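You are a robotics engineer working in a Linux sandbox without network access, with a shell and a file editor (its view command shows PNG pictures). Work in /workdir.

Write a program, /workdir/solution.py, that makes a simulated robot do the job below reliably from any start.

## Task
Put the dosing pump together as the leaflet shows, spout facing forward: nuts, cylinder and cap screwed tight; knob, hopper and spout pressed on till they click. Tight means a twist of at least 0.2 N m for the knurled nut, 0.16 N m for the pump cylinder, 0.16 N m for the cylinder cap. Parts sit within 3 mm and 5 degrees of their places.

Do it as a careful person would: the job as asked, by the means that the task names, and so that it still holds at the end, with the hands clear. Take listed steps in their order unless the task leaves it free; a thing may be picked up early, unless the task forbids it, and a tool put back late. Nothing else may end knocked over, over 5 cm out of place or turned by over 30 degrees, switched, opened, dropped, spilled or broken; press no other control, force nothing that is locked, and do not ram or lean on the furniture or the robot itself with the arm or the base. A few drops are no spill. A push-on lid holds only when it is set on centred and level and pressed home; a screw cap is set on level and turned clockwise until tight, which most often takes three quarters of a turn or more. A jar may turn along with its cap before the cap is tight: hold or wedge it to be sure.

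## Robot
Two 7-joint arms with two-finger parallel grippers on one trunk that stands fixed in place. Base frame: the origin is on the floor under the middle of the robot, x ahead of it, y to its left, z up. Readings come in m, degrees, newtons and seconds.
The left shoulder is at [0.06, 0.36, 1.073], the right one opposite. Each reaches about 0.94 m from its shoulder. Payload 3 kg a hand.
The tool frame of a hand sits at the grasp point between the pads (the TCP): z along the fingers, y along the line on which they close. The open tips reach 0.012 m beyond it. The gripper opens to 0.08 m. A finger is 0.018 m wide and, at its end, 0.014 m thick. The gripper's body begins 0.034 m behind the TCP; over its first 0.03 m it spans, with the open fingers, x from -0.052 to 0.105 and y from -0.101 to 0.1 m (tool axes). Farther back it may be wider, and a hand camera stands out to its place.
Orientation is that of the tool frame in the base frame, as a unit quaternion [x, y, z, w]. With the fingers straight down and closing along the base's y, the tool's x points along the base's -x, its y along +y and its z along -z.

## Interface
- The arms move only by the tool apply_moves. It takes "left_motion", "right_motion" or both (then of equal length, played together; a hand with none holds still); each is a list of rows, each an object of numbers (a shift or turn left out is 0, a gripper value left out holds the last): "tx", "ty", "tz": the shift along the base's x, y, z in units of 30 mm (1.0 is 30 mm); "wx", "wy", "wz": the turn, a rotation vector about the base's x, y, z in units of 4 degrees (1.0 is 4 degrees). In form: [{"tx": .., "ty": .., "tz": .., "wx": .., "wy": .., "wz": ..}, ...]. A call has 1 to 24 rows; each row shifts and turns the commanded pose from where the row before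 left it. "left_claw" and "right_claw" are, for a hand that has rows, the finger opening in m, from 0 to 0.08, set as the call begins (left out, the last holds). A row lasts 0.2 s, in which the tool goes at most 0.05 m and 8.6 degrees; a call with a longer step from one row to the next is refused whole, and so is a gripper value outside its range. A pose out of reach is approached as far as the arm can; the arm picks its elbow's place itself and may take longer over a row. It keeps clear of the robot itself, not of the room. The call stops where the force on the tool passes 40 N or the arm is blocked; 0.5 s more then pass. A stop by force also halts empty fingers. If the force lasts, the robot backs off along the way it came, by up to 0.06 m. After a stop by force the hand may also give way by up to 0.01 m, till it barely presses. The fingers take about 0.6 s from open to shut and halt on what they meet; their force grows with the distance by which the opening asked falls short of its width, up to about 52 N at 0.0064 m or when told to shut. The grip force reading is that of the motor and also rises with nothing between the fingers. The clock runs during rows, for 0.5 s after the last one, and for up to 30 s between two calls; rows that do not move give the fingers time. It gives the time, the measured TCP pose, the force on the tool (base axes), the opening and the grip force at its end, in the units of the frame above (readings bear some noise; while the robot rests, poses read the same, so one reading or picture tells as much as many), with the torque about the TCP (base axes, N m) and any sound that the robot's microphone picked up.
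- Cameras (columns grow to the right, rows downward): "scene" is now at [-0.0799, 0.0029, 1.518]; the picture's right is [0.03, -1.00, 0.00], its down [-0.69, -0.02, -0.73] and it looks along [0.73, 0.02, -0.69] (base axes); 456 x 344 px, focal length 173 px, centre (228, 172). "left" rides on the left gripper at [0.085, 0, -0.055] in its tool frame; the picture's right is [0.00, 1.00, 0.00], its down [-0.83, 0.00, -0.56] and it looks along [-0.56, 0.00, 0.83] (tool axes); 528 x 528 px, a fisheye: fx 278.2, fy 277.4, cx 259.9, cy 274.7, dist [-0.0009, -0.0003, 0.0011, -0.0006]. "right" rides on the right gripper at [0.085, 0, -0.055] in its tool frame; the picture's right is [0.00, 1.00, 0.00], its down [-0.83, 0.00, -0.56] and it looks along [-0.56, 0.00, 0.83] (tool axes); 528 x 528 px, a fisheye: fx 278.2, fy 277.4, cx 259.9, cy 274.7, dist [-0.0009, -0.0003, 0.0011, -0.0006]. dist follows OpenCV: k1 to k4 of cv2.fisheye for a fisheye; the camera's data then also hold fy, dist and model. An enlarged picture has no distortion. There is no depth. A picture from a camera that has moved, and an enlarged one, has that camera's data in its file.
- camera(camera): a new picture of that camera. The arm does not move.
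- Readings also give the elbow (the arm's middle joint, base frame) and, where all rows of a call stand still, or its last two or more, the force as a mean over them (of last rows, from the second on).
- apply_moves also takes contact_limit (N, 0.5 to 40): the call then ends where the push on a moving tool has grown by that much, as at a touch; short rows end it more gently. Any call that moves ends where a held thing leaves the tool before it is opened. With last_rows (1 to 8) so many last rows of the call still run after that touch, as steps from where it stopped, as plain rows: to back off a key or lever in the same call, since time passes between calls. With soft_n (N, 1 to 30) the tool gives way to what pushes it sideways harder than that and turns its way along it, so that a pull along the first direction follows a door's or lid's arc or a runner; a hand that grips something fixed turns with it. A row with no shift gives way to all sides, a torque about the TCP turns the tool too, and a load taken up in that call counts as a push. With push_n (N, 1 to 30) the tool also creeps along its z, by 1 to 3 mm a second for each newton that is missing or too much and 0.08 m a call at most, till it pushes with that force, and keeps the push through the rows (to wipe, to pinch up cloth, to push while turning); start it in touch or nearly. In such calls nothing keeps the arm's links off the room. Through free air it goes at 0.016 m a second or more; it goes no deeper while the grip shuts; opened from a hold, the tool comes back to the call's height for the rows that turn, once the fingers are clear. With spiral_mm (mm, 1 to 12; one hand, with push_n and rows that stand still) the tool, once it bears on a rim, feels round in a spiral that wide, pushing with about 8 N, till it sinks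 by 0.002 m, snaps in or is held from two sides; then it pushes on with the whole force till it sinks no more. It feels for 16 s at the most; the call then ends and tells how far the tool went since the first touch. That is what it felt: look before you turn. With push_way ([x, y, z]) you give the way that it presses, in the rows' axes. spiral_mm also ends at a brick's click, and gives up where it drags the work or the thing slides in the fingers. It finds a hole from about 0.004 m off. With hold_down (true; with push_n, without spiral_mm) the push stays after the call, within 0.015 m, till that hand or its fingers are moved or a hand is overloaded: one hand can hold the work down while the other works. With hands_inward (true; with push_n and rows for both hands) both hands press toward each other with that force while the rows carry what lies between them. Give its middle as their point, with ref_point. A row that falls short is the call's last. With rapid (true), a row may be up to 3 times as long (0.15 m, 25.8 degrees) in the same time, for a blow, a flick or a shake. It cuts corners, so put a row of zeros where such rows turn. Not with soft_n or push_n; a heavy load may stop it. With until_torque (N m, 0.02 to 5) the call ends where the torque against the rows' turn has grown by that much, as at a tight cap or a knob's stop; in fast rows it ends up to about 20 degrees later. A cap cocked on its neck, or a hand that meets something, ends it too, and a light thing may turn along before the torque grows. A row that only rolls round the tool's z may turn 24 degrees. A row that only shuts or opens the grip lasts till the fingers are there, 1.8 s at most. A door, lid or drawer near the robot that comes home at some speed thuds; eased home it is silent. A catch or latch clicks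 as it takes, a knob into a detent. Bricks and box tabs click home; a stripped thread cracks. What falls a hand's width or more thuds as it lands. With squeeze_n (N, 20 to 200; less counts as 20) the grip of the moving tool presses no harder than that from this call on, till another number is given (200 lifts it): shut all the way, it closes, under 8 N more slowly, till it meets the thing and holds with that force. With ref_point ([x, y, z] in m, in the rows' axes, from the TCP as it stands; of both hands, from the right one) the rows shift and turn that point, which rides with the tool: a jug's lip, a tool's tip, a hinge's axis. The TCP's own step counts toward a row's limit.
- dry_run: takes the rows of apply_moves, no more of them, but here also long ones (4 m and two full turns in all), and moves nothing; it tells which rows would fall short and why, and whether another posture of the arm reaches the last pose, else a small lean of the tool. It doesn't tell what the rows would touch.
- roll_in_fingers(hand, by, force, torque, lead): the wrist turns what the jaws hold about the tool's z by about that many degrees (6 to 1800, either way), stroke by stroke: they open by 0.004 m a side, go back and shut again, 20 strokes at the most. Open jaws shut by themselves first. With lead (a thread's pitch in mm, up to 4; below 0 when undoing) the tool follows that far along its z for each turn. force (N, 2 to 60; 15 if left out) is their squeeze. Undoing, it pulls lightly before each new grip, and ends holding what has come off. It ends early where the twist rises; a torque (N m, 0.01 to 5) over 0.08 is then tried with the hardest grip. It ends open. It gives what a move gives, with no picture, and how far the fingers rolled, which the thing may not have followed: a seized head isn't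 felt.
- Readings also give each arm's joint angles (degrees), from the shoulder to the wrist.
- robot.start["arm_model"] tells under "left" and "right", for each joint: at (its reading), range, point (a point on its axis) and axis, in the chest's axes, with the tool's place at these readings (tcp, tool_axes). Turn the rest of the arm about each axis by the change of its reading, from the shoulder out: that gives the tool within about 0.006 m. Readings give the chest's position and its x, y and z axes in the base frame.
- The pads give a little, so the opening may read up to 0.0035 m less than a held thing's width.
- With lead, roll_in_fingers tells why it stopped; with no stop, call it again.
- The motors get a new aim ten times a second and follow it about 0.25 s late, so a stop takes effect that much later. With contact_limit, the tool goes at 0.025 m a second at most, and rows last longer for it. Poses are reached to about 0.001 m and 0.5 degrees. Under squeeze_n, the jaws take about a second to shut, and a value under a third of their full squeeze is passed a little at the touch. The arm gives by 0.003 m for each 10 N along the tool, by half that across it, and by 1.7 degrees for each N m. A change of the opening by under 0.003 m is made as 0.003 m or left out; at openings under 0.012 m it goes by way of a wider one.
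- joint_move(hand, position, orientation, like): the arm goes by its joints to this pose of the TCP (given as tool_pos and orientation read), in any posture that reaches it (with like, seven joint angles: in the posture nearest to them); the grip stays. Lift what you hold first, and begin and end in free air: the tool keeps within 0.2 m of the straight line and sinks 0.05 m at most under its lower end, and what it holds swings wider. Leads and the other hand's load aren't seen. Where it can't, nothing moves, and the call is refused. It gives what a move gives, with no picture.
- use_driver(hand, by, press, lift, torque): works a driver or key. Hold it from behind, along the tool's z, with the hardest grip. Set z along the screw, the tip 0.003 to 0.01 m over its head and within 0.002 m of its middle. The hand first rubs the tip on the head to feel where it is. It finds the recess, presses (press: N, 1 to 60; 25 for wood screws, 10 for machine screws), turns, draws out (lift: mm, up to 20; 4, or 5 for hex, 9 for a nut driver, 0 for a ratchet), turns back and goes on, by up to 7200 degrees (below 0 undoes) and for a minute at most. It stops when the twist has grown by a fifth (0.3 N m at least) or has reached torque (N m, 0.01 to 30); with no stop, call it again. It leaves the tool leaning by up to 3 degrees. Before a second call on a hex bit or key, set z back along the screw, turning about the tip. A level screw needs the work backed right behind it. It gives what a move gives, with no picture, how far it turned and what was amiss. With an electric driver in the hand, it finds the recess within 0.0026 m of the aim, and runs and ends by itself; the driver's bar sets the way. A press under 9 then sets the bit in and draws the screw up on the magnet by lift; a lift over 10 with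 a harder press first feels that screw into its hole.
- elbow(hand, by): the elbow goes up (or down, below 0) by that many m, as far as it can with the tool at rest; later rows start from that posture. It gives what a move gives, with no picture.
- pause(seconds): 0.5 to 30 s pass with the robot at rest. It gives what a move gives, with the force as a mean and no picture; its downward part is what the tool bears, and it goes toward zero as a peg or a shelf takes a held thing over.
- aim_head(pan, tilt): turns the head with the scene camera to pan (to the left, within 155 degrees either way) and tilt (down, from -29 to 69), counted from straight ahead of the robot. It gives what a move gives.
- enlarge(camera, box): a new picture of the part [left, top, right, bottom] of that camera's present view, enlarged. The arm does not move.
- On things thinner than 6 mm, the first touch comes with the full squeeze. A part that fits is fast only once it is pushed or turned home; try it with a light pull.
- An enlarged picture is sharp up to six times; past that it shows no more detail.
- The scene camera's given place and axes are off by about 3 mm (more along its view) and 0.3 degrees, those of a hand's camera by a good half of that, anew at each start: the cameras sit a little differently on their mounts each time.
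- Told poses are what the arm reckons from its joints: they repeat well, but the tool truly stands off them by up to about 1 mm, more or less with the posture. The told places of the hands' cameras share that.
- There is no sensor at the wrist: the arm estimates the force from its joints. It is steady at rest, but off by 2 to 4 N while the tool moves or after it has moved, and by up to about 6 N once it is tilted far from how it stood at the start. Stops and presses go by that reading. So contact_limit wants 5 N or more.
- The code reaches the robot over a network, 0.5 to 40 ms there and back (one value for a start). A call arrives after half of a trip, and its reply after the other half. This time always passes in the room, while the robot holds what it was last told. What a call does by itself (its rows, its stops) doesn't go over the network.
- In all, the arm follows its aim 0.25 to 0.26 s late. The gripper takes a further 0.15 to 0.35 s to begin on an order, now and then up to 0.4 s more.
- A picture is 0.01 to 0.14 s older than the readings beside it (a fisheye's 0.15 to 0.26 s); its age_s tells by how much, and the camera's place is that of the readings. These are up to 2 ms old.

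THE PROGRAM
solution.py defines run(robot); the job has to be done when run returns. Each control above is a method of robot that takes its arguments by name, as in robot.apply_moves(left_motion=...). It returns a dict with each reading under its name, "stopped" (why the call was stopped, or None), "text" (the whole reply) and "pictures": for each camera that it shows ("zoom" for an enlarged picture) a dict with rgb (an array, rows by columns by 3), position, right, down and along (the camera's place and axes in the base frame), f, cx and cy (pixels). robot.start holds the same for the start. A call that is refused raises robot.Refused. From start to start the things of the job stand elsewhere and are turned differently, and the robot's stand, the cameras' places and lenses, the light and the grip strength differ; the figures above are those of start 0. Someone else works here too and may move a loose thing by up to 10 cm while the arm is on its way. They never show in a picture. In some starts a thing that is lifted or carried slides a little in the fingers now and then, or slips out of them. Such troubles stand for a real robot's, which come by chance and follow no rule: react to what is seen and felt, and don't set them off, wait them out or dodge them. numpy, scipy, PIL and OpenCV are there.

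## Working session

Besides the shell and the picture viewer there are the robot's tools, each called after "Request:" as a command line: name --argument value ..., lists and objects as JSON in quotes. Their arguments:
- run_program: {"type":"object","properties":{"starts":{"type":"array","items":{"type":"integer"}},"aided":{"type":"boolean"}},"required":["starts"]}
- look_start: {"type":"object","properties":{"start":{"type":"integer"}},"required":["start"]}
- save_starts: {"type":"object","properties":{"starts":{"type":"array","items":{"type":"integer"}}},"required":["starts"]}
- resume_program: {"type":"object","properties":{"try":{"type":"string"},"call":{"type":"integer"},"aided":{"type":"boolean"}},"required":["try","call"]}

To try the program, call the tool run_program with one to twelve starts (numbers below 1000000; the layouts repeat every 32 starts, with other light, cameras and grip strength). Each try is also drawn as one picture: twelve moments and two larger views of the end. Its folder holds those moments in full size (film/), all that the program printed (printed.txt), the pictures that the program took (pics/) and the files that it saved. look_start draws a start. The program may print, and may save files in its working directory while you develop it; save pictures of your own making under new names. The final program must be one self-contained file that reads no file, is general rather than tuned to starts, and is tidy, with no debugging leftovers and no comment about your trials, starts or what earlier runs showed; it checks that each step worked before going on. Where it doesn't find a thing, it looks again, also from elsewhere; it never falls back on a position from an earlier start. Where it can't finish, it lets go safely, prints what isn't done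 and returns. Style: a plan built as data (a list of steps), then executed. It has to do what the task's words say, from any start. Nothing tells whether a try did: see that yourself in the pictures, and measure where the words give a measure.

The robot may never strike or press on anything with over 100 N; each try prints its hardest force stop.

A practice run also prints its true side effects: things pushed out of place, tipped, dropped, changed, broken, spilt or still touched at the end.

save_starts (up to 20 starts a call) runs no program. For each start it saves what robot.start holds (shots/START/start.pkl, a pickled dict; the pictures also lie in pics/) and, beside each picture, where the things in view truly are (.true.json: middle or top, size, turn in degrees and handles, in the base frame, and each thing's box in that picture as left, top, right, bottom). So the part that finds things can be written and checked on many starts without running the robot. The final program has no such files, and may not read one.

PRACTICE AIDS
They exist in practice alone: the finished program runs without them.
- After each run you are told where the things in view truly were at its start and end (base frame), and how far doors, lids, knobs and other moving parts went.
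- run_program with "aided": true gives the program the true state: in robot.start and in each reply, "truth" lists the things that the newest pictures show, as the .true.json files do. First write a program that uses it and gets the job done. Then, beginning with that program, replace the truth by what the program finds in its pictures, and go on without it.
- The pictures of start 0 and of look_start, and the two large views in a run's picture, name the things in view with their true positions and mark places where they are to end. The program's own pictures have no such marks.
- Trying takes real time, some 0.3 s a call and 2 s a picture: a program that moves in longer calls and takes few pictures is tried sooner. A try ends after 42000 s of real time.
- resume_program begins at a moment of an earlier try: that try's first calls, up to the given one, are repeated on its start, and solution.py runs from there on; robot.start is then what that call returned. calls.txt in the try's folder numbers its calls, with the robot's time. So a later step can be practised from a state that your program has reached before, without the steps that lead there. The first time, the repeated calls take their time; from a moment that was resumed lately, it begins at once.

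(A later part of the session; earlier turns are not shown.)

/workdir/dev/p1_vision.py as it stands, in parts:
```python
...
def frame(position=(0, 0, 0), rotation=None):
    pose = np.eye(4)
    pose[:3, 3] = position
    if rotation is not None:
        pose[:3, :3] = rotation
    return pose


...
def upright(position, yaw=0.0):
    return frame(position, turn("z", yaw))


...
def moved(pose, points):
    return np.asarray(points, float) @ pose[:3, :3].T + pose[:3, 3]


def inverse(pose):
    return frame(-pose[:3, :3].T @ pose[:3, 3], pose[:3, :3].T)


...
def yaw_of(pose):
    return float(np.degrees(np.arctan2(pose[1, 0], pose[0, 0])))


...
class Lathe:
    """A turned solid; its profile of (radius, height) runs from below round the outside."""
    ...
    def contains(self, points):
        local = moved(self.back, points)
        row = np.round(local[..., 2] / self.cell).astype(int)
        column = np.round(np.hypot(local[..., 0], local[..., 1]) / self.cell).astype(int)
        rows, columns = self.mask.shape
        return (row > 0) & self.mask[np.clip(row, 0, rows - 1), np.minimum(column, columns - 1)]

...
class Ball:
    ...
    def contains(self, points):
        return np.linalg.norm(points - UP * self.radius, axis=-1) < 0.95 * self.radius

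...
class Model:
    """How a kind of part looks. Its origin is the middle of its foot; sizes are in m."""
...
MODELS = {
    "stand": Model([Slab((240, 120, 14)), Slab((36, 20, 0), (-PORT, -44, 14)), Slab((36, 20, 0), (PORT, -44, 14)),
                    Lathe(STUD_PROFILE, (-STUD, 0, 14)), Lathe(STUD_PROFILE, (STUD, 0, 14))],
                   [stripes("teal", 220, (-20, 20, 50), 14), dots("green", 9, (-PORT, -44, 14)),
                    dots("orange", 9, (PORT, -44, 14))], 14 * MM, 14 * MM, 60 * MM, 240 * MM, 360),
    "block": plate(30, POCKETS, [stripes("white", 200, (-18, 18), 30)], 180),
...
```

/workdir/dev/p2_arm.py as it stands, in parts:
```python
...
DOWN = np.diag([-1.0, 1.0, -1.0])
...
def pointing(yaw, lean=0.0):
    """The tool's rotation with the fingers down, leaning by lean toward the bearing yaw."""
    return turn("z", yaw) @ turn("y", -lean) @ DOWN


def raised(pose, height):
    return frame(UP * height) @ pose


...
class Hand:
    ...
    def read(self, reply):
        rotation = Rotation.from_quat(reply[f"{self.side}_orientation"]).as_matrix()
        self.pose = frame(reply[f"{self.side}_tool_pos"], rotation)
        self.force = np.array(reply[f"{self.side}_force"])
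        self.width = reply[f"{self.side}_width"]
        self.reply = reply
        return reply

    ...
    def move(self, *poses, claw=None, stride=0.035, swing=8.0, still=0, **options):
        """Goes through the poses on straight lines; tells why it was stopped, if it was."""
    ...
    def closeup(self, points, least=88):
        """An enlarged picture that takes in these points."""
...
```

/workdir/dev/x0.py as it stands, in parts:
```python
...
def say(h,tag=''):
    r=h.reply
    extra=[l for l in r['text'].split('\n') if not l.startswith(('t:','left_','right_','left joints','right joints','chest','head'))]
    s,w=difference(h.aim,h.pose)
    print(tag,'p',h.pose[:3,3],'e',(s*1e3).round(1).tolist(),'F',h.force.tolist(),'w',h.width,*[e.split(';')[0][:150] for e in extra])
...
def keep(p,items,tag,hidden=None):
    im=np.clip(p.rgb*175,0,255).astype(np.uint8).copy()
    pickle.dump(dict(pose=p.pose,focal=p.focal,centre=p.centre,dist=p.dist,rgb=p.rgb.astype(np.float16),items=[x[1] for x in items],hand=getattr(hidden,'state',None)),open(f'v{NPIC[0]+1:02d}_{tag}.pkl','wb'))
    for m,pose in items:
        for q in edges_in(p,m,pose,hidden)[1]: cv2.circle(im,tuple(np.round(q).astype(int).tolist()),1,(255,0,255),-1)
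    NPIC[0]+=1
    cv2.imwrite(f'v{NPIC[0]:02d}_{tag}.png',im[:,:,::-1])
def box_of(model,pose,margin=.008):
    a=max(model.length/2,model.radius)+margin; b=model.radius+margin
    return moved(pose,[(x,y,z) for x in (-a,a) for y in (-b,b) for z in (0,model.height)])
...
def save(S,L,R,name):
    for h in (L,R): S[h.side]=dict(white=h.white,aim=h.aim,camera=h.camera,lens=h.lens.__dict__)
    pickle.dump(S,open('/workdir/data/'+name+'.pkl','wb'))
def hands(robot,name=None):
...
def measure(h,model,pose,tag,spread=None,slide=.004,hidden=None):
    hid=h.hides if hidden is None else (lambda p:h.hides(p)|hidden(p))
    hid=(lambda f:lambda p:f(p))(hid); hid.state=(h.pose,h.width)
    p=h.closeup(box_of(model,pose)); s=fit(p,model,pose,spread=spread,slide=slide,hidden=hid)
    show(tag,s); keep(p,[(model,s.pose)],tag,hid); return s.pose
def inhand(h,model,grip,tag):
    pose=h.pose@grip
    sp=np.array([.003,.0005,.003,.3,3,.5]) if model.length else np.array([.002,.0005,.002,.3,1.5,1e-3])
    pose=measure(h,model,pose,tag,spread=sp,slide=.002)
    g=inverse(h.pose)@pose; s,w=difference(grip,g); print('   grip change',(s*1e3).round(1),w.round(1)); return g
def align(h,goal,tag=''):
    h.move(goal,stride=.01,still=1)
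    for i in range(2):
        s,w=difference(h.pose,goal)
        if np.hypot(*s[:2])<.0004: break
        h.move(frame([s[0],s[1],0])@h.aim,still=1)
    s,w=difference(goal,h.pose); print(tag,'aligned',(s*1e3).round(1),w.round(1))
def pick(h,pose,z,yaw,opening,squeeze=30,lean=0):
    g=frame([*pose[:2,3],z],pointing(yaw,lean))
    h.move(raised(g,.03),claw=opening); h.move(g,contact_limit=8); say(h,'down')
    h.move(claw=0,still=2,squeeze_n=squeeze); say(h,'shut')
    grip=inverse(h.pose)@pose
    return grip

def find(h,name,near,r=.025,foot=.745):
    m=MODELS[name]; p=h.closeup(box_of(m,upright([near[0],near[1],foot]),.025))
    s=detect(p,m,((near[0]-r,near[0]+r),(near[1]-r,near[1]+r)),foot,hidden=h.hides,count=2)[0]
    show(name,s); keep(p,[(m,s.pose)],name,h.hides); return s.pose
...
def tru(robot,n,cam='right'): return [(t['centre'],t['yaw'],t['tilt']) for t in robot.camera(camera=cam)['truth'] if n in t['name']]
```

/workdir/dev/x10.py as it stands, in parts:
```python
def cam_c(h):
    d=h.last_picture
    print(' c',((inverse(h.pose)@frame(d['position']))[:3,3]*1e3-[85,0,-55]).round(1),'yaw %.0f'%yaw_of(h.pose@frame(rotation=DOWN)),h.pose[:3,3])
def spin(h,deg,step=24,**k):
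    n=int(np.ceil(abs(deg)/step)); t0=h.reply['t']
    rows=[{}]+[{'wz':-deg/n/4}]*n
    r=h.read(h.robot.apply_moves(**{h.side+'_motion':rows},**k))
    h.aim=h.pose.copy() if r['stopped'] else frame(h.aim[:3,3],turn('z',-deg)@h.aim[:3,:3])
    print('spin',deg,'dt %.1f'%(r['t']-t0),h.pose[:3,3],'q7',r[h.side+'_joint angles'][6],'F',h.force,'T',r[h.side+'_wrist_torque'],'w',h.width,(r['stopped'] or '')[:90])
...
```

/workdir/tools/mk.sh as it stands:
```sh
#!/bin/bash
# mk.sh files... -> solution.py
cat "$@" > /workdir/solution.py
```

View /tmp/m.png

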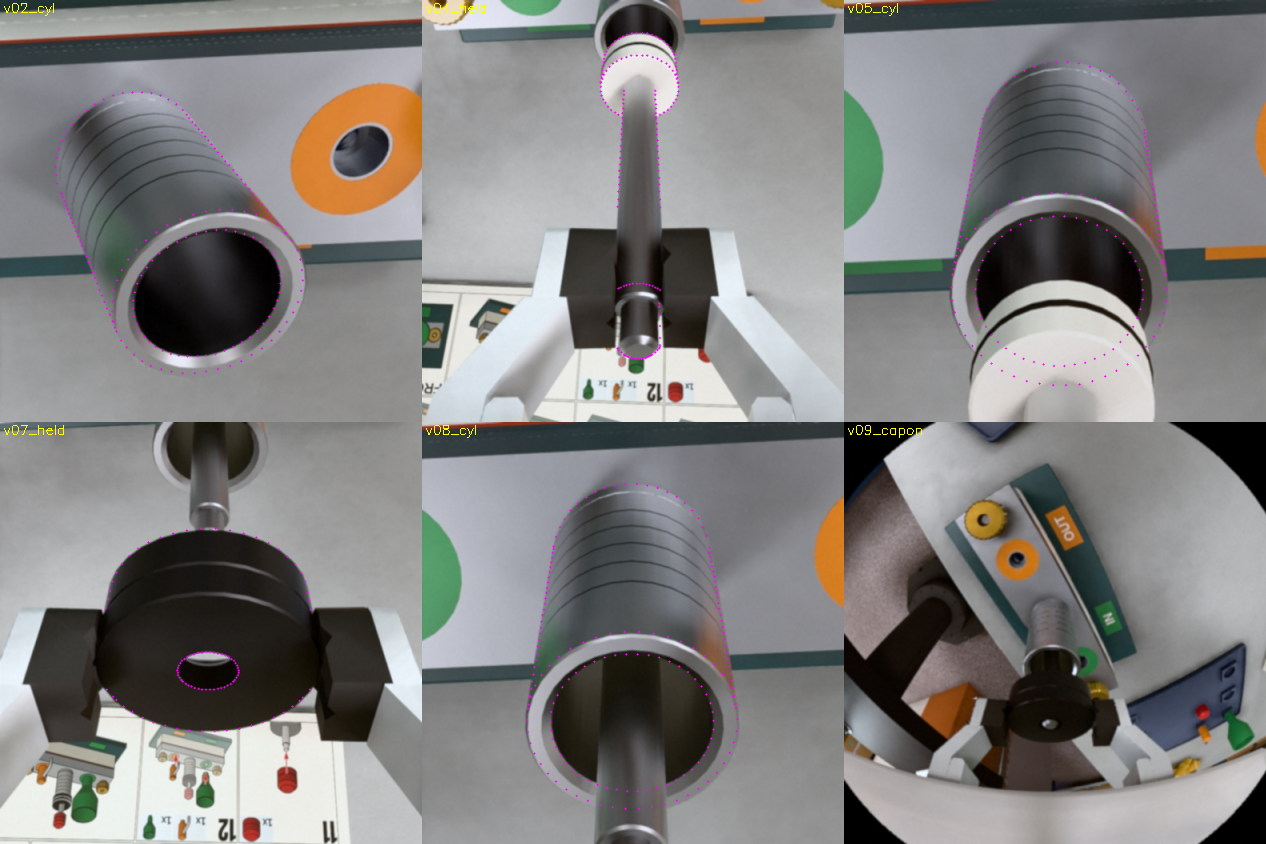

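```bash
cd /workdir && python3 - <<'E'
s=open('dev/x10.py').read()
a=s.index('def cam_c'); b=s.index('def run')
open('dev/x0.py','a').write(s[a:b])
E
cat > dev/x11.py <<'E'
def run(robot):
    S,L,R=hands(robot,'s8'); R.aim=R.pose.copy(); c=S['cover']; m=MODELS['cap']
    grip=inverse(R.pose)@upright([.6177,.0598,.9291])
    R.move(frame([.004,0,.012])@R.aim,still=1)
    grip=inhand(R,m,grip,'held')
    cap=R.pose@grip
    hid=lambda p:m.shapes[0].contains(moved(inverse(cap),p))
    rod=Model([Lathe([(0,0),(5,0),(5,28),(4,28),(4,37),(3,38),(0,38)])],[],0,.038,.005)
    tip=measure(R,rod,upright([.6165,.0597,.874]),'rod',hidden=hid)
    goal=upright([*tip[:2,3],.873])
    align(R,raised(goal,.043)@inverse(grip))
    R.move(raised(R.aim,-.056),contact_limit=6,stride=.005); say(R,'enter'); print((R.pose@grip)[:3,3],tru(robot,'cap'))
    if (R.pose@grip)[2,3]>.88:
        R.move(still=3,push_n=6,spiral_mm=3); R.aim=R.pose.copy(); say(R,'spiral'); print((R.pose@grip)[:3,3],tru(robot,'cap'))
    spin(R,72,until_torque=.15); print(tru(robot,'cap'))
    for i in range(5):
        spin(R,-288,right_claw=.049); spin(R,288,right_claw=0,squeeze_n=20,until_torque=.15); print(tru(robot,'cap'))
        if R.reply['stopped']: break
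    spin(R,-1,right_claw=.049); spin(R,-40 if R.reply['right_joint angles'][6]>-150 else 1); spin(R,1,right_claw=0,squeeze_n=200)
    for i in range(9):
        spin(R,6,step=3); print(tru(robot,'cap'),tru(robot,'pump cyl'))
        if abs(R.reply['right_wrist_torque'][2])>.9: break
    R.move(claw=.055,still=1); R.move(raised(R.aim,.07)); R.move(frame(R.aim[:3,3],pointing(90)),frame(R.aim[:3,3],pointing(0)),still=1)
    keep(R.closeup(box_of(MODELS['piston'],upright([.617,.06,.812]),.03)),[],'capdone')
    save(S,L,R,'s9')
E
tools/mk.sh dev/p1_vision.py dev/p2_arm.py dev/x0.py dev/x11.py
```

```text
(no output)
```

Request:
resume_program --try "024_start0" --call 284 --aided true

```text
start 0: the program ran to its end; ended at 847 s after 47 calls; force stops 0; side effects: none; picture: runs/025_start0/film.png
truly, at the start (base frame, m): pump stand middle [0.694, 0.069, 0.78], turned 60.0 degrees; valve block middle [0.712, 0.459, 0.76], turned 16.0 degrees; pump gasket middle [0.734, 0.382, 0.758], turned 16.0 degrees; valve cover middle [0.757, 0.304, 0.755], turned 16.0 degrees; valve seat middle [0.71, -0.204, 0.757], turned -82.0 degrees; valve ball middle [0.645, -0.212, 0.753], turned -82.0 degrees; valve seat middle [0.72, -0.279, 0.757], turned -82.0 degrees; valve ball middle [0.655, -0.288, 0.753], turned -82.0 degrees; pump piston middle [0.851, -0.261, 0.795], turned -82.0 degrees; knurled nut middle [0.665, -0.363, 0.754], turned -82.0 degrees; knurled nut middle [0.73, -0.354, 0.754], turned -82.0 degrees; pump cylinder middle [0.841, -0.186, 0.783], turned -82.0 degrees; cylinder cap middle [0.775, -0.195, 0.753], turned -82.0 degrees; piston knob middle [0.785, -0.27, 0.756], turned -82.0 degrees; pump hopper middle [0.861, -0.337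, 0.791], turned -82.0 degrees; pump spout middle [0.793, -0.361, 0.767], turned 8.0 degrees
truly, at the end (base frame, m): pump stand middle [0.616, 0.059, 0.78], turned 93.0 degrees; valve block middle [0.617, 0.059, 0.769], turned -87.0 degrees; pump gasket middle [0.617, 0.059, 0.785], turned -87.0 degrees; valve cover middle [0.617, 0.06, 0.797], turned 93.0 degrees; valve seat middle [0.62, 0.004, 0.778], turned -80.0 degrees; valve ball middle [0.619, 0.004, 0.78], turned -83.0 degrees; valve ball middle [0.615, 0.114, 0.78], turned -82.0 degrees; pump piston middle [0.616, 0.059, 0.862], turned -82.0 degrees; knurled nut middle [0.621, -0.034, 0.816], turned -97.0 degrees; knurled nut middle [0.612, 0.152, 0.816], turned -86.0 degrees; pump cylinder middle [0.617, 0.06, 0.835], turned -78.0 degrees; cylinder cap middle [0.617, 0.06, 0.875], turned 145.0 degrees; piston knob middle [0.785, -0.27, 0.756], turned -82.0 degrees; pump hopper middle [0.861, -0.336, 0.791], turned -83.0 degrees; pump spout middle [0.792, -0.36, 0.767], turned 8.0 degrees; first dosing pump tray middle [0.734, 0.382, 0.748], turned -74.0 degrees
142 0.0599 0.8888] e [0.0, 0.0, 0.0] F [1.3, 1.7, 0.9] w 0.0408 stopped in row 12 (right hand): the force on the tool changed by as much as was asked
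[0.616  0.0598 0.8687] [([0.617, 0.06, 0.876], -81.0, 0)]
spin 72 dt 1.4 [0.6159 0.0625 0.8886] q7 102.6 F [ 7.6 12.  -3.9] T [-0.04, -0.19, -0.06] w 0.0408 
[([0.617, 0.06, 0.876], -153.0, 0)]
spin -288 dt 3.9 [0.6141 0.0591 0.8888] q7 -161.4 F [-0.1  2.7  0. ] T [-0.13, -0.17, -0.25] w 0.0488 
spin 288 dt 1.7 [0.6147 0.0586 0.8894] q7 -154.2 F [ 1.1  0.2 -0.3] T [-0.01, -0.22, -0.22] w 0.0408 stopped in row 3 (right hand): the torque grew by the amount asked; the commanded pose is 
[([0.617, 0.06, 0.876], -160.0, 0)]
spin -1 dt 1.3 [0.6146 0.0587 0.8894] q7 -155.0 F [-0.2  0.6 -1.4] T [0.03, -0.35, -0.09] w 0.0488 
spin 1 dt 1.0 [0.6145 0.0588 0.8893] q7 -154.0 F [ 0.8  0.4 -2.9] T [0.01, -0.21, -0.09] w 0.0488 
spin 1 dt 1.6 [0.6147 0.0586 0.8894] q7 -153.2 F [-0.6  1.9 -0.2] T [-0.07, -0.13, -0.23] w 0.0403 
spin 6 dt 1.1 [0.6146 0.0588 0.8894] q7 -147.6 F [-0.9  1.5 -0.4] T [0.07, -0.51, -0.3] w 0.0403 
[([0.617, 0.06, 0.876], -167.0, 0)] [([0.617, 0.06, 0.835], -78.0, 0)]
spin 6 dt 1.2 [0.6145 0.0591 0.8893] q7 -142.0 F [ 1.3  3.1 -0.9] T [-0.19, -0.33, -0.2] w 0.0403 
[([0.617, 0.06, 0.876], -173.0, 0)] [([0.617, 0.06, 0.835], -78.0, 0)]
spin 6 dt 1.2 [0.6145 0.0593 0.8891] q7 -136.3 F [-0.4  3.4 -0.9] T [0.03, -0.39, -0.2] w 0.0403 
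[([0.617, 0.06, 0.876], -179.0, 0)] [([0.617, 0.06, 0.835], -78.0, 0)]
spin 6 dt 1.2 [0.6145 0.0595 0.8891] q7 -131.0 F [-0.3  2.4  0.3] T [0.03, -0.19, -0.01] w 0.0403 
[([0.617, 0.06, 0.876], 175.0, 0)] [([0.617, 0.06, 0.835], -78.0, 0)]
spin 6 dt 1.2 [0.6145 0.0598 0.8891] q7 -125.3 F [ 1.   2.8 -0.1] T [0.01, -0.29, -0.05] w 0.0403 
[([0.617, 0.06, 0.876], 169.0, 0)] [([0.617, 0.06, 0.835], -78.0, 0)]
spin 6 dt 1.2 [0.6142 0.06   0.8892] q7 -119.9 F [ 1.   3.6 -0.2] T [-0.13, -0.29, -0.04] w 0.0403 
[([0.617, 0.06, 0.875], 163.0, 0)] [([0.617, 0.06, 0.835], -78.0, 0)]
spin 6 dt 1.2 [0.6142 0.0603 0.8892] q7 -114.5 F [ 0.3  6.3 -0.2] T [-0.19, -0.25, -0.31] w 0.0402 
[([0.617, 0.06, 0.875], 158.0, 0)] [([0.617, 0.06, 0.835], -78.0, 0)]
spin 6 dt 1.1 [0.6143 0.0605 0.8892] q7 -108.7 F [ 2.4  6.8 -0.3] T [-0.13, -0.25, -0.16] w 0.0402 
[([0.617, 0.06, 0.875], 151.0, 0)] [([0.617, 0.06, 0.835], -78.0, 0)]
spin 6 dt 1.2 [0.6147 0.061  0.8891] q7 -103.2 F [ 1.8  6.  -0.1] T [-0.19, -0.34, -0.05] w 0.0402 
[([0.617, 0.06, 0.875], 146.0, 0)] [([0.617, 0.06, 0.835], -78.0, 0)]
```

```bash
cd /workdir; ls runs | tail -1; head -22 runs/$(ls runs | tail -1)/printed.txt | cut -c1-270
```

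```text
025_start0
held at [0.6216 0.0599 0.9411] yaw 0.00 tilt 0.53 sup 0.78 col 1.00
   grip change [-0.   0.1  0.6] [ 0.  -0.5  0. ]
rod at [0.6155 0.0596 0.874 ] yaw 0.00 tilt 0.00 sup 0.53 col 0.00
 aligned [-0.3  0.2  0.3] [-0.  -0.1 -0. ]
enter p [0.6142 0.0599 0.8888] e [0.0, 0.0, 0.0] F [1.3, 1.7, 0.9] w 0.0408 stopped in row 12 (right hand): the force on the tool changed by as much as was asked
[0.616  0.0598 0.8687] [([0.617, 0.06, 0.876], -81.0, 0)]
spin 72 dt 1.4 [0.6159 0.0625 0.8886] q7 102.6 F [ 7.6 12.  -3.9] T [-0.04, -0.19, -0.06] w 0.0408 
[([0.617, 0.06, 0.876], -153.0, 0)]
spin -288 dt 3.9 [0.6141 0.0591 0.8888] q7 -161.4 F [-0.1  2.7  0. ] T [-0.13, -0.17, -0.25] w 0.0488 
spin 288 dt 1.7 [0.6147 0.0586 0.8894] q7 -154.2 F [ 1.1  0.2 -0.3] T [-0.01, -0.22, -0.22] w 0.0408 stopped in row 3 (right hand): the torque grew by the amount asked; the commanded pose is 
[([0.617, 0.06, 0.876], -160.0, 0)]
spin -1 dt 1.3 [0.6146 0.0587 0.8894] q7 -155.0 F [-0.2  0.6 -1.4] T [0.03, -0.35, -0.09] w 0.0488 
spin 1 dt 1.0 [0.6145 0.0588 0.8893] q7 -154.0 F [ 0.8  0.4 -2.9] T [0.01, -0.21, -0.09] w 0.0488 
spin 1 dt 1.6 [0.6147 0.0586 0.8894] q7 -153.2 F [-0.6  1.9 -0.2] T [-0.07, -0.13, -0.23] w 0.0403 
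spin 6 dt 1.1 [0.6146 0.0588 0.8894] q7 -147.6 F [-0.9  1.5 -0.4] T [0.07, -0.51, -0.3] w 0.0403 
[([0.617, 0.06, 0.876], -167.0, 0)] [([0.617, 0.06, 0.835], -78.0, 0)]
spin 6 dt 1.2 [0.6145 0.0591 0.8893] q7 -142.0 F [ 1.3  3.1 -0.9] T [-0.19, -0.33, -0.2] w 0.0403 
[([0.617, 0.06, 0.876], -173.0, 0)] [([0.617, 0.06, 0.835], -78.0, 0)]
spin 6 dt 1.2 [0.6145 0.0593 0.8891] q7 -136.3 F [-0.4  3.4 -0.9] T [0.03, -0.39, -0.2] w 0.0403 
[([0.617, 0.06, 0.876], -179.0, 0)] [([0.617, 0.06, 0.835], -78.0, 0)]
spin 6 dt 1.2 [0.6145 0.0595 0.8891] q7 -131.0 F [-0.3  2.4  0.3] T [0.03, -0.19, -0.01] w 0.0403 
[([0.617, 0.06, 0.876], 175.0, 0)] [([0.617, 0.06, 0.835], -78.0, 0)]
```

```bash
cd /workdir && tail -1 runs/025_start0/calls.txt
cat > dev/x12.py <<'E'
def snd(h): return [l for l in h.reply['text'].split('\n') if 'sound' in l or 'click' in l or 'crack' in l]
def run(robot):
    S,L,R=hands(robot,'s9'); c=S['cover']
    R.move(frame([.6168,.0598,.93],pointing(110)),frame([.6168,.0598,.93],pointing(200)),claw=.05)
    align(R,frame([.6168,.0598,.8875],pointing(200)))
    for i in range(5):
        spin(R,264,right_claw=0,squeeze_n=20,until_torque=.45); print(tru(robot,'cap'),snd(R))
        if R.reply['stopped'] or i==4: break
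        spin(R,-264,right_claw=.049)
    for i in range(4):
        spin(R,-1 if R.reply['right_joint angles'][6]>110 else 6,step=3); print(tru(robot,'cap'),snd(R))
    R.move(claw=.055,still=1); R.move(raised(R.aim,.08)); y=yaw_of(R.aim@frame(rotation=DOWN))
    if y<-100: R.move(frame(R.aim[:3,3],pointing(130)))
    R.move(frame(R.aim[:3,3],pointing(45)),frame([.785,-.27,.96],pointing(0)),frame([.785,-.27,.86],pointing(0)),still=1,claw=.045)
    m=MODELS['knob']; p=find(R,'knob',(.785,-.27))
    grip=pick(R,p,.764,0,.045,200)
    goal=upright([.616,.0596,.912])
    R.move(raised(R.aim,.19),raised(goal,.02)@inverse(grip),still=1)
    grip=inhand(R,m,grip,'held'); k=R.pose@grip
    rod=Model([Lathe([(0,0),(5,0),(5,20),(4,20),(4,29),(3,30),(0,30)])],[],0,.03,.005)
    tip=measure(R,rod,upright([.616,.0597,.882]),'rod',hidden=lambda p:m.shapes[0].contains(moved(inverse(k),p)))
    align(R,upright([*tip[:2,3],.915])@inverse(grip))
    R.move(raised(R.aim,-.018),contact_limit=6,stride=.003); say(R,'enter'); print((R.pose@grip)[:3,3],tru(robot,'knob'))
    for i in range(6):
        R.move(raised(R.aim,-.0025),stride=.002); print(' press',(R.pose@grip)[2,3].round(4),R.force,snd(R),R.reply['stopped'])
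        if snd(R) or R.force[2]>32: break
    print(tru(robot,'knob'))
    R.move(claw=.045,still=1); R.move(raised(R.aim,.05))
    R.move(frame([.80,-.336,.98],pointing(0)),frame([.82,-.336,.93],pointing(0)),claw=.075,still=1)
    m=MODELS['hopper']; p=find(R,'hopper',(.861,-.336))
    grip=pick(R,p,.835,0,.075,200)
    goal=upright((c@frame([-.055,0,.020]))[:3,3],90)
    R.move(raised(R.aim,.11),raised(goal,.06)@inverse(grip),raised(goal,.02)@inverse(grip),still=1)
    grip=inhand(R,m,grip,'held'); k=R.pose@grip
    c=measure(R,MODELS['cover'],c,'cov',hidden=lambda p:m.shapes[0].contains(moved(inverse(k),p))); cam_c(R)
    goal=upright((c@frame([-.055,0,.020]))[:3,3],90)
    align(R,raised(goal,.003)@inverse(grip))
    R.move(raised(R.aim,-.018),contact_limit=6,stride=.003); say(R,'enter'); print((R.pose@grip)[:3,3],tru(robot,'hopper'))
    for i in range(6):
        R.move(raised(R.aim,-.0025),stride=.002); print(' press',(R.pose@grip)[2,3].round(4),R.force,snd(R),R.reply['stopped'])
        if snd(R) or R.force[2]>32: break
    print(tru(robot,'hopper'))
    R.move(claw=.075,still=1); R.move(raised(R.aim,.07))
    sp=upright([.7966,-.3456,.745])
    for yaw in (98,8):
        R.move(frame([.795,-.355,.95],pointing(yaw)),frame([.795,-.355,.85],pointing(yaw)),claw=.05,still=1)
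        keep(R.closeup(box_of(MODELS['spout'],sp,.045)),[],'spout'); cam_c(R)
    S['cover']=c
    save(S,L,R,'s10')
E
tools/mk.sh dev/p1_vision.py dev/p2_arm.py dev/x0.py dev/x12.py
```

```text
331 846.6 s enlarge
```

Request:
resume_program --try "025_start0" --call 331 --aided true

```text
start 0: the program ran to its end; ended at 943 s after 70 calls; force stops 0; side effects: pump knob on the floor; picture: runs/026_start0/film.png
truly, at the start (base frame, m): pump stand middle [0.694, 0.069, 0.78], turned 60.0 degrees; valve block middle [0.712, 0.459, 0.76], turned 16.0 degrees; pump gasket middle [0.734, 0.382, 0.758], turned 16.0 degrees; valve cover middle [0.757, 0.304, 0.755], turned 16.0 degrees; valve seat middle [0.71, -0.204, 0.757], turned -82.0 degrees; valve ball middle [0.645, -0.212, 0.753], turned -82.0 degrees; valve seat middle [0.72, -0.279, 0.757], turned -82.0 degrees; valve ball middle [0.655, -0.288, 0.753], turned -82.0 degrees; pump piston middle [0.851, -0.261, 0.795], turned -82.0 degrees; knurled nut middle [0.665, -0.363, 0.754], turned -82.0 degrees; knurled nut middle [0.73, -0.354, 0.754], turned -82.0 degrees; pump cylinder middle [0.841, -0.186, 0.783], turned -82.0 degrees; cylinder cap middle [0.775, -0.195, 0.753], turned -82.0 degrees; piston knob middle [0.785, -0.27, 0.756], turned -82.0 degrees; pump hopper middle [0.861, -0.337, 0.791], turned -82.0 degrees; pump spout middle [0.793, -0.361, 0.767], turned 8.0 degrees
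truly, at the end (base frame, m): pump stand middle [0.616, 0.059, 0.78], turned 93.0 degrees; valve block middle [0.617, 0.059, 0.769], turned -87.0 degrees; pump gasket middle [0.617, 0.059, 0.785], turned -87.0 degrees; valve cover middle [0.617, 0.06, 0.797], turned 93.0 degrees; pump piston middle [0.616, 0.06, 0.862], turned -84.0 degrees; knurled nut middle [0.621, -0.034, 0.816], turned -97.0 degrees; knurled nut middle [0.612, 0.152, 0.816], turned -86.0 degrees; pump cylinder middle [0.617, 0.06, 0.835], turned -81.0 degrees; cylinder cap middle [0.617, 0.06, 0.872], turned -84.0 degrees; piston knob middle [0.508, -0.078, 0.013], turned 122.0 degrees; pump hopper middle [0.619, 0.005, 0.844], turned 8.0 degrees; pump spout middle [0.792, -0.36, 0.767], turned 8.0 degrees; second dosing pump tray middle [0.753, -0.274, 0.747], turned -83.0 degrees; first dosing pump tray middle [0.734, 0.382, 0.748], turned -74.0 degrees; yellow t-shirt middle [0.71, -0.636, 0.775], its own corners (two of the hem, then the upper outer ends) [[0.705, -0.717, 0.742], [0.687, -0.641, 0.741], [0.808, -0.62, 0.741], [0.637, -0.697, 0.743]], the middle of its top edge [0.762, -0.544, 0.742], 17% lying open; dosing pump leaflet middle [1.057, -0.044, 0.873], turned -93.0 degrees
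0404 
[([0.617, 0.06, 0.872], -84.0, 0)] []
spin 6 dt 1.7 [0.6171 0.0594 0.8873] q7 -69.1 F [-0.9  1.6 -1.3] T [-0.01, -0.38, 0.25] w 0.0409 
[([0.617, 0.06, 0.872], -84.0, 0)] []
spin 6 dt 1.2 [0.6167 0.0601 0.8873] q7 -63.3 F [-0.5  0.8 -1.1] T [-0.1, -0.35, 0.23] w 0.0409 
[([0.617, 0.06, 0.872], -84.0, 0)] []
spin 6 dt 1.1 [0.6168 0.0598 0.8872] q7 -57.6 F [-0.5  1.8 -0.1] T [-0.05, -0.46, -0.19] w 0.0405 
[([0.617, 0.06, 0.872], -84.0, 0)] []
knob at [ 0.7858 -0.2695  0.7448] yaw -0.00 tilt 0.00 sup 0.92 col 0.64
down p [ 0.7864 -0.2687  0.764 ] e [0.6, 0.8, 0.0] F [-1.0, 2.6, 0.4] w 0.0445
shut p [ 0.7859 -0.2686  0.7644] e [0.1, 0.9, 0.4] F [-0.1, 1.8, 2.5] w 0.0247
held at [0.6179 0.0611 0.9306] yaw 0.11 tilt 0.36 sup 0.95 col 0.93
   grip change [-1.7  0.7  0.9] [0.  0.4 0. ]
rod at [0.615  0.0602 0.8821] yaw -0.00 tilt 0.00 sup 0.47 col 0.00
 aligned [-0.2  0.2 -0.1] [-0.  -0.1 -0. ]
enter p [0.6133 0.0612 0.9312] e [0.0, 0.0, 0.0] F [-0.5, 1.8, -0.1] w 0.0247 stopped in row 5 (right hand): the force on the tool changed by as much as was asked
[0.615  0.061  0.9107] [([0.613, 0.061, 0.923], -82.0, 1)]
 press 0.9107 [-0.9  1.1  3.8] [] None
 press 0.9107 [-1.   0.9  7.6] [] None
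 press 0.9108 [ 0.1  1.3 10. ] [] None
 press 0.9109 [ 0.2  1.6 15. ] [] None
 press 0.9109 [-1.8 -1.  20.2] [] None
 press 0.9109 [-1.7 -1.4 23. ] [] None
[([0.614, 0.062, 0.923], -82.0, 1)]
hopper at [ 0.8614 -0.3359  0.745 ] yaw 0.00 tilt 0.00 sup 0.87 col 0.98
down p [ 0.8621 -0.3368  0.8367] e [0.7, -0.9, 1.7] F [1.1, 1.8, 0.4] w 0.0747
shut p [ 0.8617 -0.3371  0.8362] e [0.3, -1.2, 1.2] F [0.7, 1.5, -0.3] w 0.0546
held at [0.6207 0.0044 0.8274] yaw 89.89 tilt 0.71 sup 0.71 col 0.99
   grip change [-0.3 -0.6  0. ] [-0.4  0.4  0. ]
cov at [0.6173 0.0595 0.7872] yaw 92.76 tilt 0.10 sup 0.33 col 0.25
 c [-0.8  0.  -0.2] yaw 90 [0.6216 0.0044 0.9187]
 aligned [ 0.2 -0.   0.6] [-0.3  0.2 -0.1]
enter p [0.62   0.0039 0.8894] e [0.0, 0.0, 0.0] F [-0.8, 2.6, 0.5] w 0.0546 stopped in row 7 (right hand): the force on the tool changed by as much as was asked
[0.6198 0.004  0.7981] [([0.619, 0.004, 0.844], 8.0, 1)]
 press 0.798 [-1.3  2.3  4. ] [] None
 press 0.7975 [-3.   2.6  9.3] [] None
 press 0.7974 [-4.1  2.1 12.9] [] None
 press 0.7973 [-5.1  1.2 16.7] [] None
 press 0.7976 [-6.1  0.3 21.6] [] None
 press 0.7972 [-6.2  1.  24.7] [] None
[([0.62, 0.005, 0.844], 8.0, 1)]
 c [-1.3 -0.1  0.1] yaw 98 [ 0.7954 -0.3547  0.8507]
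 c [-0.1  1.2  0.2] yaw 8 [ 0.7955 -0.3551  0.8506]
```

```bash
cd /workdir; r=$(ls runs | tail -1); echo $r; tail -1 runs/$r/calls.txt; head -c 3800 runs/$r/printed.txt | cut -c1-230; mkdir -p data/r026; cp runs/$r/v* data/r026/
```

```text
026_start0
401 943.4 s enlarge
 aligned [-0.5 -0.6 -0.2] [-0.1 -0.  -0.1]
spin 264 dt 3.6 [0.6172 0.0596 0.8861] q7 96.7 F [ 1.6  5.8 -1.5] T [-0.04, -0.34, -0.08] w 0.0414 
[([0.617, 0.06, 0.874], -119.0, 0)] []
spin -264 dt 3.8 [0.617  0.0588 0.8881] q7 -146.4 F [-0.9  1.6 -0.2] T [-0.24, -0.34, -0.1] w 0.0494 
spin 264 dt 3.8 [0.6166 0.0606 0.8859] q7 97.1 F [1.7 8.  0.3] T [-0.06, -0.21, -0.22] w 0.0397 
[([0.617, 0.06, 0.872], -28.0, 0)] []
spin -264 dt 3.8 [0.6168 0.0596 0.8878] q7 -146.1 F [ 0.9  1.5 -0.2] T [-0.29, -0.09, -0.22] w 0.0497 
spin 264 dt 3.0 [0.6171 0.0594 0.8873] q7 -79.7 F [-0.3  2.2  0.2] T [0.0, -0.25, -0.26] w 0.0399 stopped in row 5 (right hand): the torque grew by the amount asked; the commanded pose is 
[([0.617, 0.06, 0.872], -84.0, 0)] []
spin 6 dt 1.2 [0.6168 0.0599 0.8873] q7 -74.9 F [ 0.2  1.8 -1.2] T [0.1, -0.2, 0.37] w 0.0404 
[([0.617, 0.06, 0.872], -84.0, 0)] []
spin 6 dt 1.7 [0.6171 0.0594 0.8873] q7 -69.1 F [-0.9  1.6 -1.3] T [-0.01, -0.38, 0.25] w 0.0409 
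[([0.617, 0.06, 0.872], -84.0, 0)] []
spin 6 dt 1.2 [0.6167 0.0601 0.8873] q7 -63.3 F [-0.5  0.8 -1.1] T [-0.1, -0.35, 0.23] w 0.0409 
[([0.617, 0.06, 0.872], -84.0, 0)] []
spin 6 dt 1.1 [0.6168 0.0598 0.8872] q7 -57.6 F [-0.5  1.8 -0.1] T [-0.05, -0.46, -0.19] w 0.0405 
[([0.617, 0.06, 0.872], -84.0, 0)] []
knob at [ 0.7858 -0.2695  0.7448] yaw -0.00 tilt 0.00 sup 0.92 col 0.64
down p [ 0.7864 -0.2687  0.764 ] e [0.6, 0.8, 0.0] F [-1.0, 2.6, 0.4] w 0.0445
shut p [ 0.7859 -0.2686  0.7644] e [0.1, 0.9, 0.4] F [-0.1, 1.8, 2.5] w 0.0247
held at [0.6179 0.0611 0.9306] yaw 0.11 tilt 0.36 sup 0.95 col 0.93
   grip change [-1.7  0.7  0.9] [0.  0.4 0. ]
rod at [0.615  0.0602 0.8821] yaw -0.00 tilt 0.00 sup 0.47 col 0.00
 aligned [-0.2  0.2 -0.1] [-0.  -0.1 -0. ]
enter p [0.6133 0.0612 0.9312] e [0.0, 0.0, 0.0] F [-0.5, 1.8, -0.1] w 0.0247 stopped in row 5 (right hand): the force on the tool changed by as much as was asked
[0.615  0.061  0.9107] [([0.613, 0.061, 0.923], -82.0, 1)]
 press 0.9107 [-0.9  1.1  3.8] [] None
 press 0.9107 [-1.   0.9  7.6] [] None
 press 0.9108 [ 0.1  1.3 10. ] [] None
 press 0.9109 [ 0.2  1.6 15. ] [] None
 press 0.9109 [-1.8 -1.  20.2] [] None
 press 0.9109 [-1.7 -1.4 23. ] [] None
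[([0.614, 0.062, 0.923], -82.0, 1)]
hopper at [ 0.8614 -0.3359  0.745 ] yaw 0.00 tilt 0.00 sup 0.87 col 0.98
down p [ 0.8621 -0.3368  0.8367] e [0.7, -0.9, 1.7] F [1.1, 1.8, 0.4] w 0.0747
shut p [ 0.8617 -0.3371  0.8362] e [0.3, -1.2, 1.2] F [0.7, 1.5, -0.3] w 0.0546
held at [0.6207 0.0044 0.8274] yaw 89.89 tilt 0.71 sup 0.71 col 0.99
   grip change [-0.3 -0.6  0. ] [-0.4  0.4  0. ]
cov at [0.6173 0.0595 0.7872] yaw 92.76 tilt 0.10 sup 0.33 col 0.25
 c [-0.8  0.  -0.2] yaw 90 [0.6216 0.0044 0.9187]
 aligned [ 0.2 -0.   0.6] [-0.3  0.2 -0.1]
enter p [0.62   0.0039 0.8894] e [0.0, 0.0, 0.0] F [-0.8, 2.6, 0.5] w 0.0546 stopped in row 7 (right hand): the force on the tool changed by as much as was asked
[0.6198 0.004  0.7981] [([0.619, 0.004, 0.844], 8.0, 1)]
 press 0.798 [-1.3  2.3  4. ] [] None
 press 0.7975 [-3.   2.6  9.3] [] None
 press 0.7974 [-4.1  2.1 12.9] [] None
 press 0.7973 [-5.1  1.2 16.7] [] None
 press 0.7976 [-6.1  0.3 21.6] [] None
 press 0.7972 [-6.2  1.  24.7] [] None
[([0.62, 0.005, 0.844], 8.0, 1)]
 c [-1.3 -0.1  0.1] yaw 98 [ 0.7954 -0.3547  0.8507]
 c [-0.1  1.2  0.2] yaw 8 [ 0.7955 -0.3551  0.8506]
```

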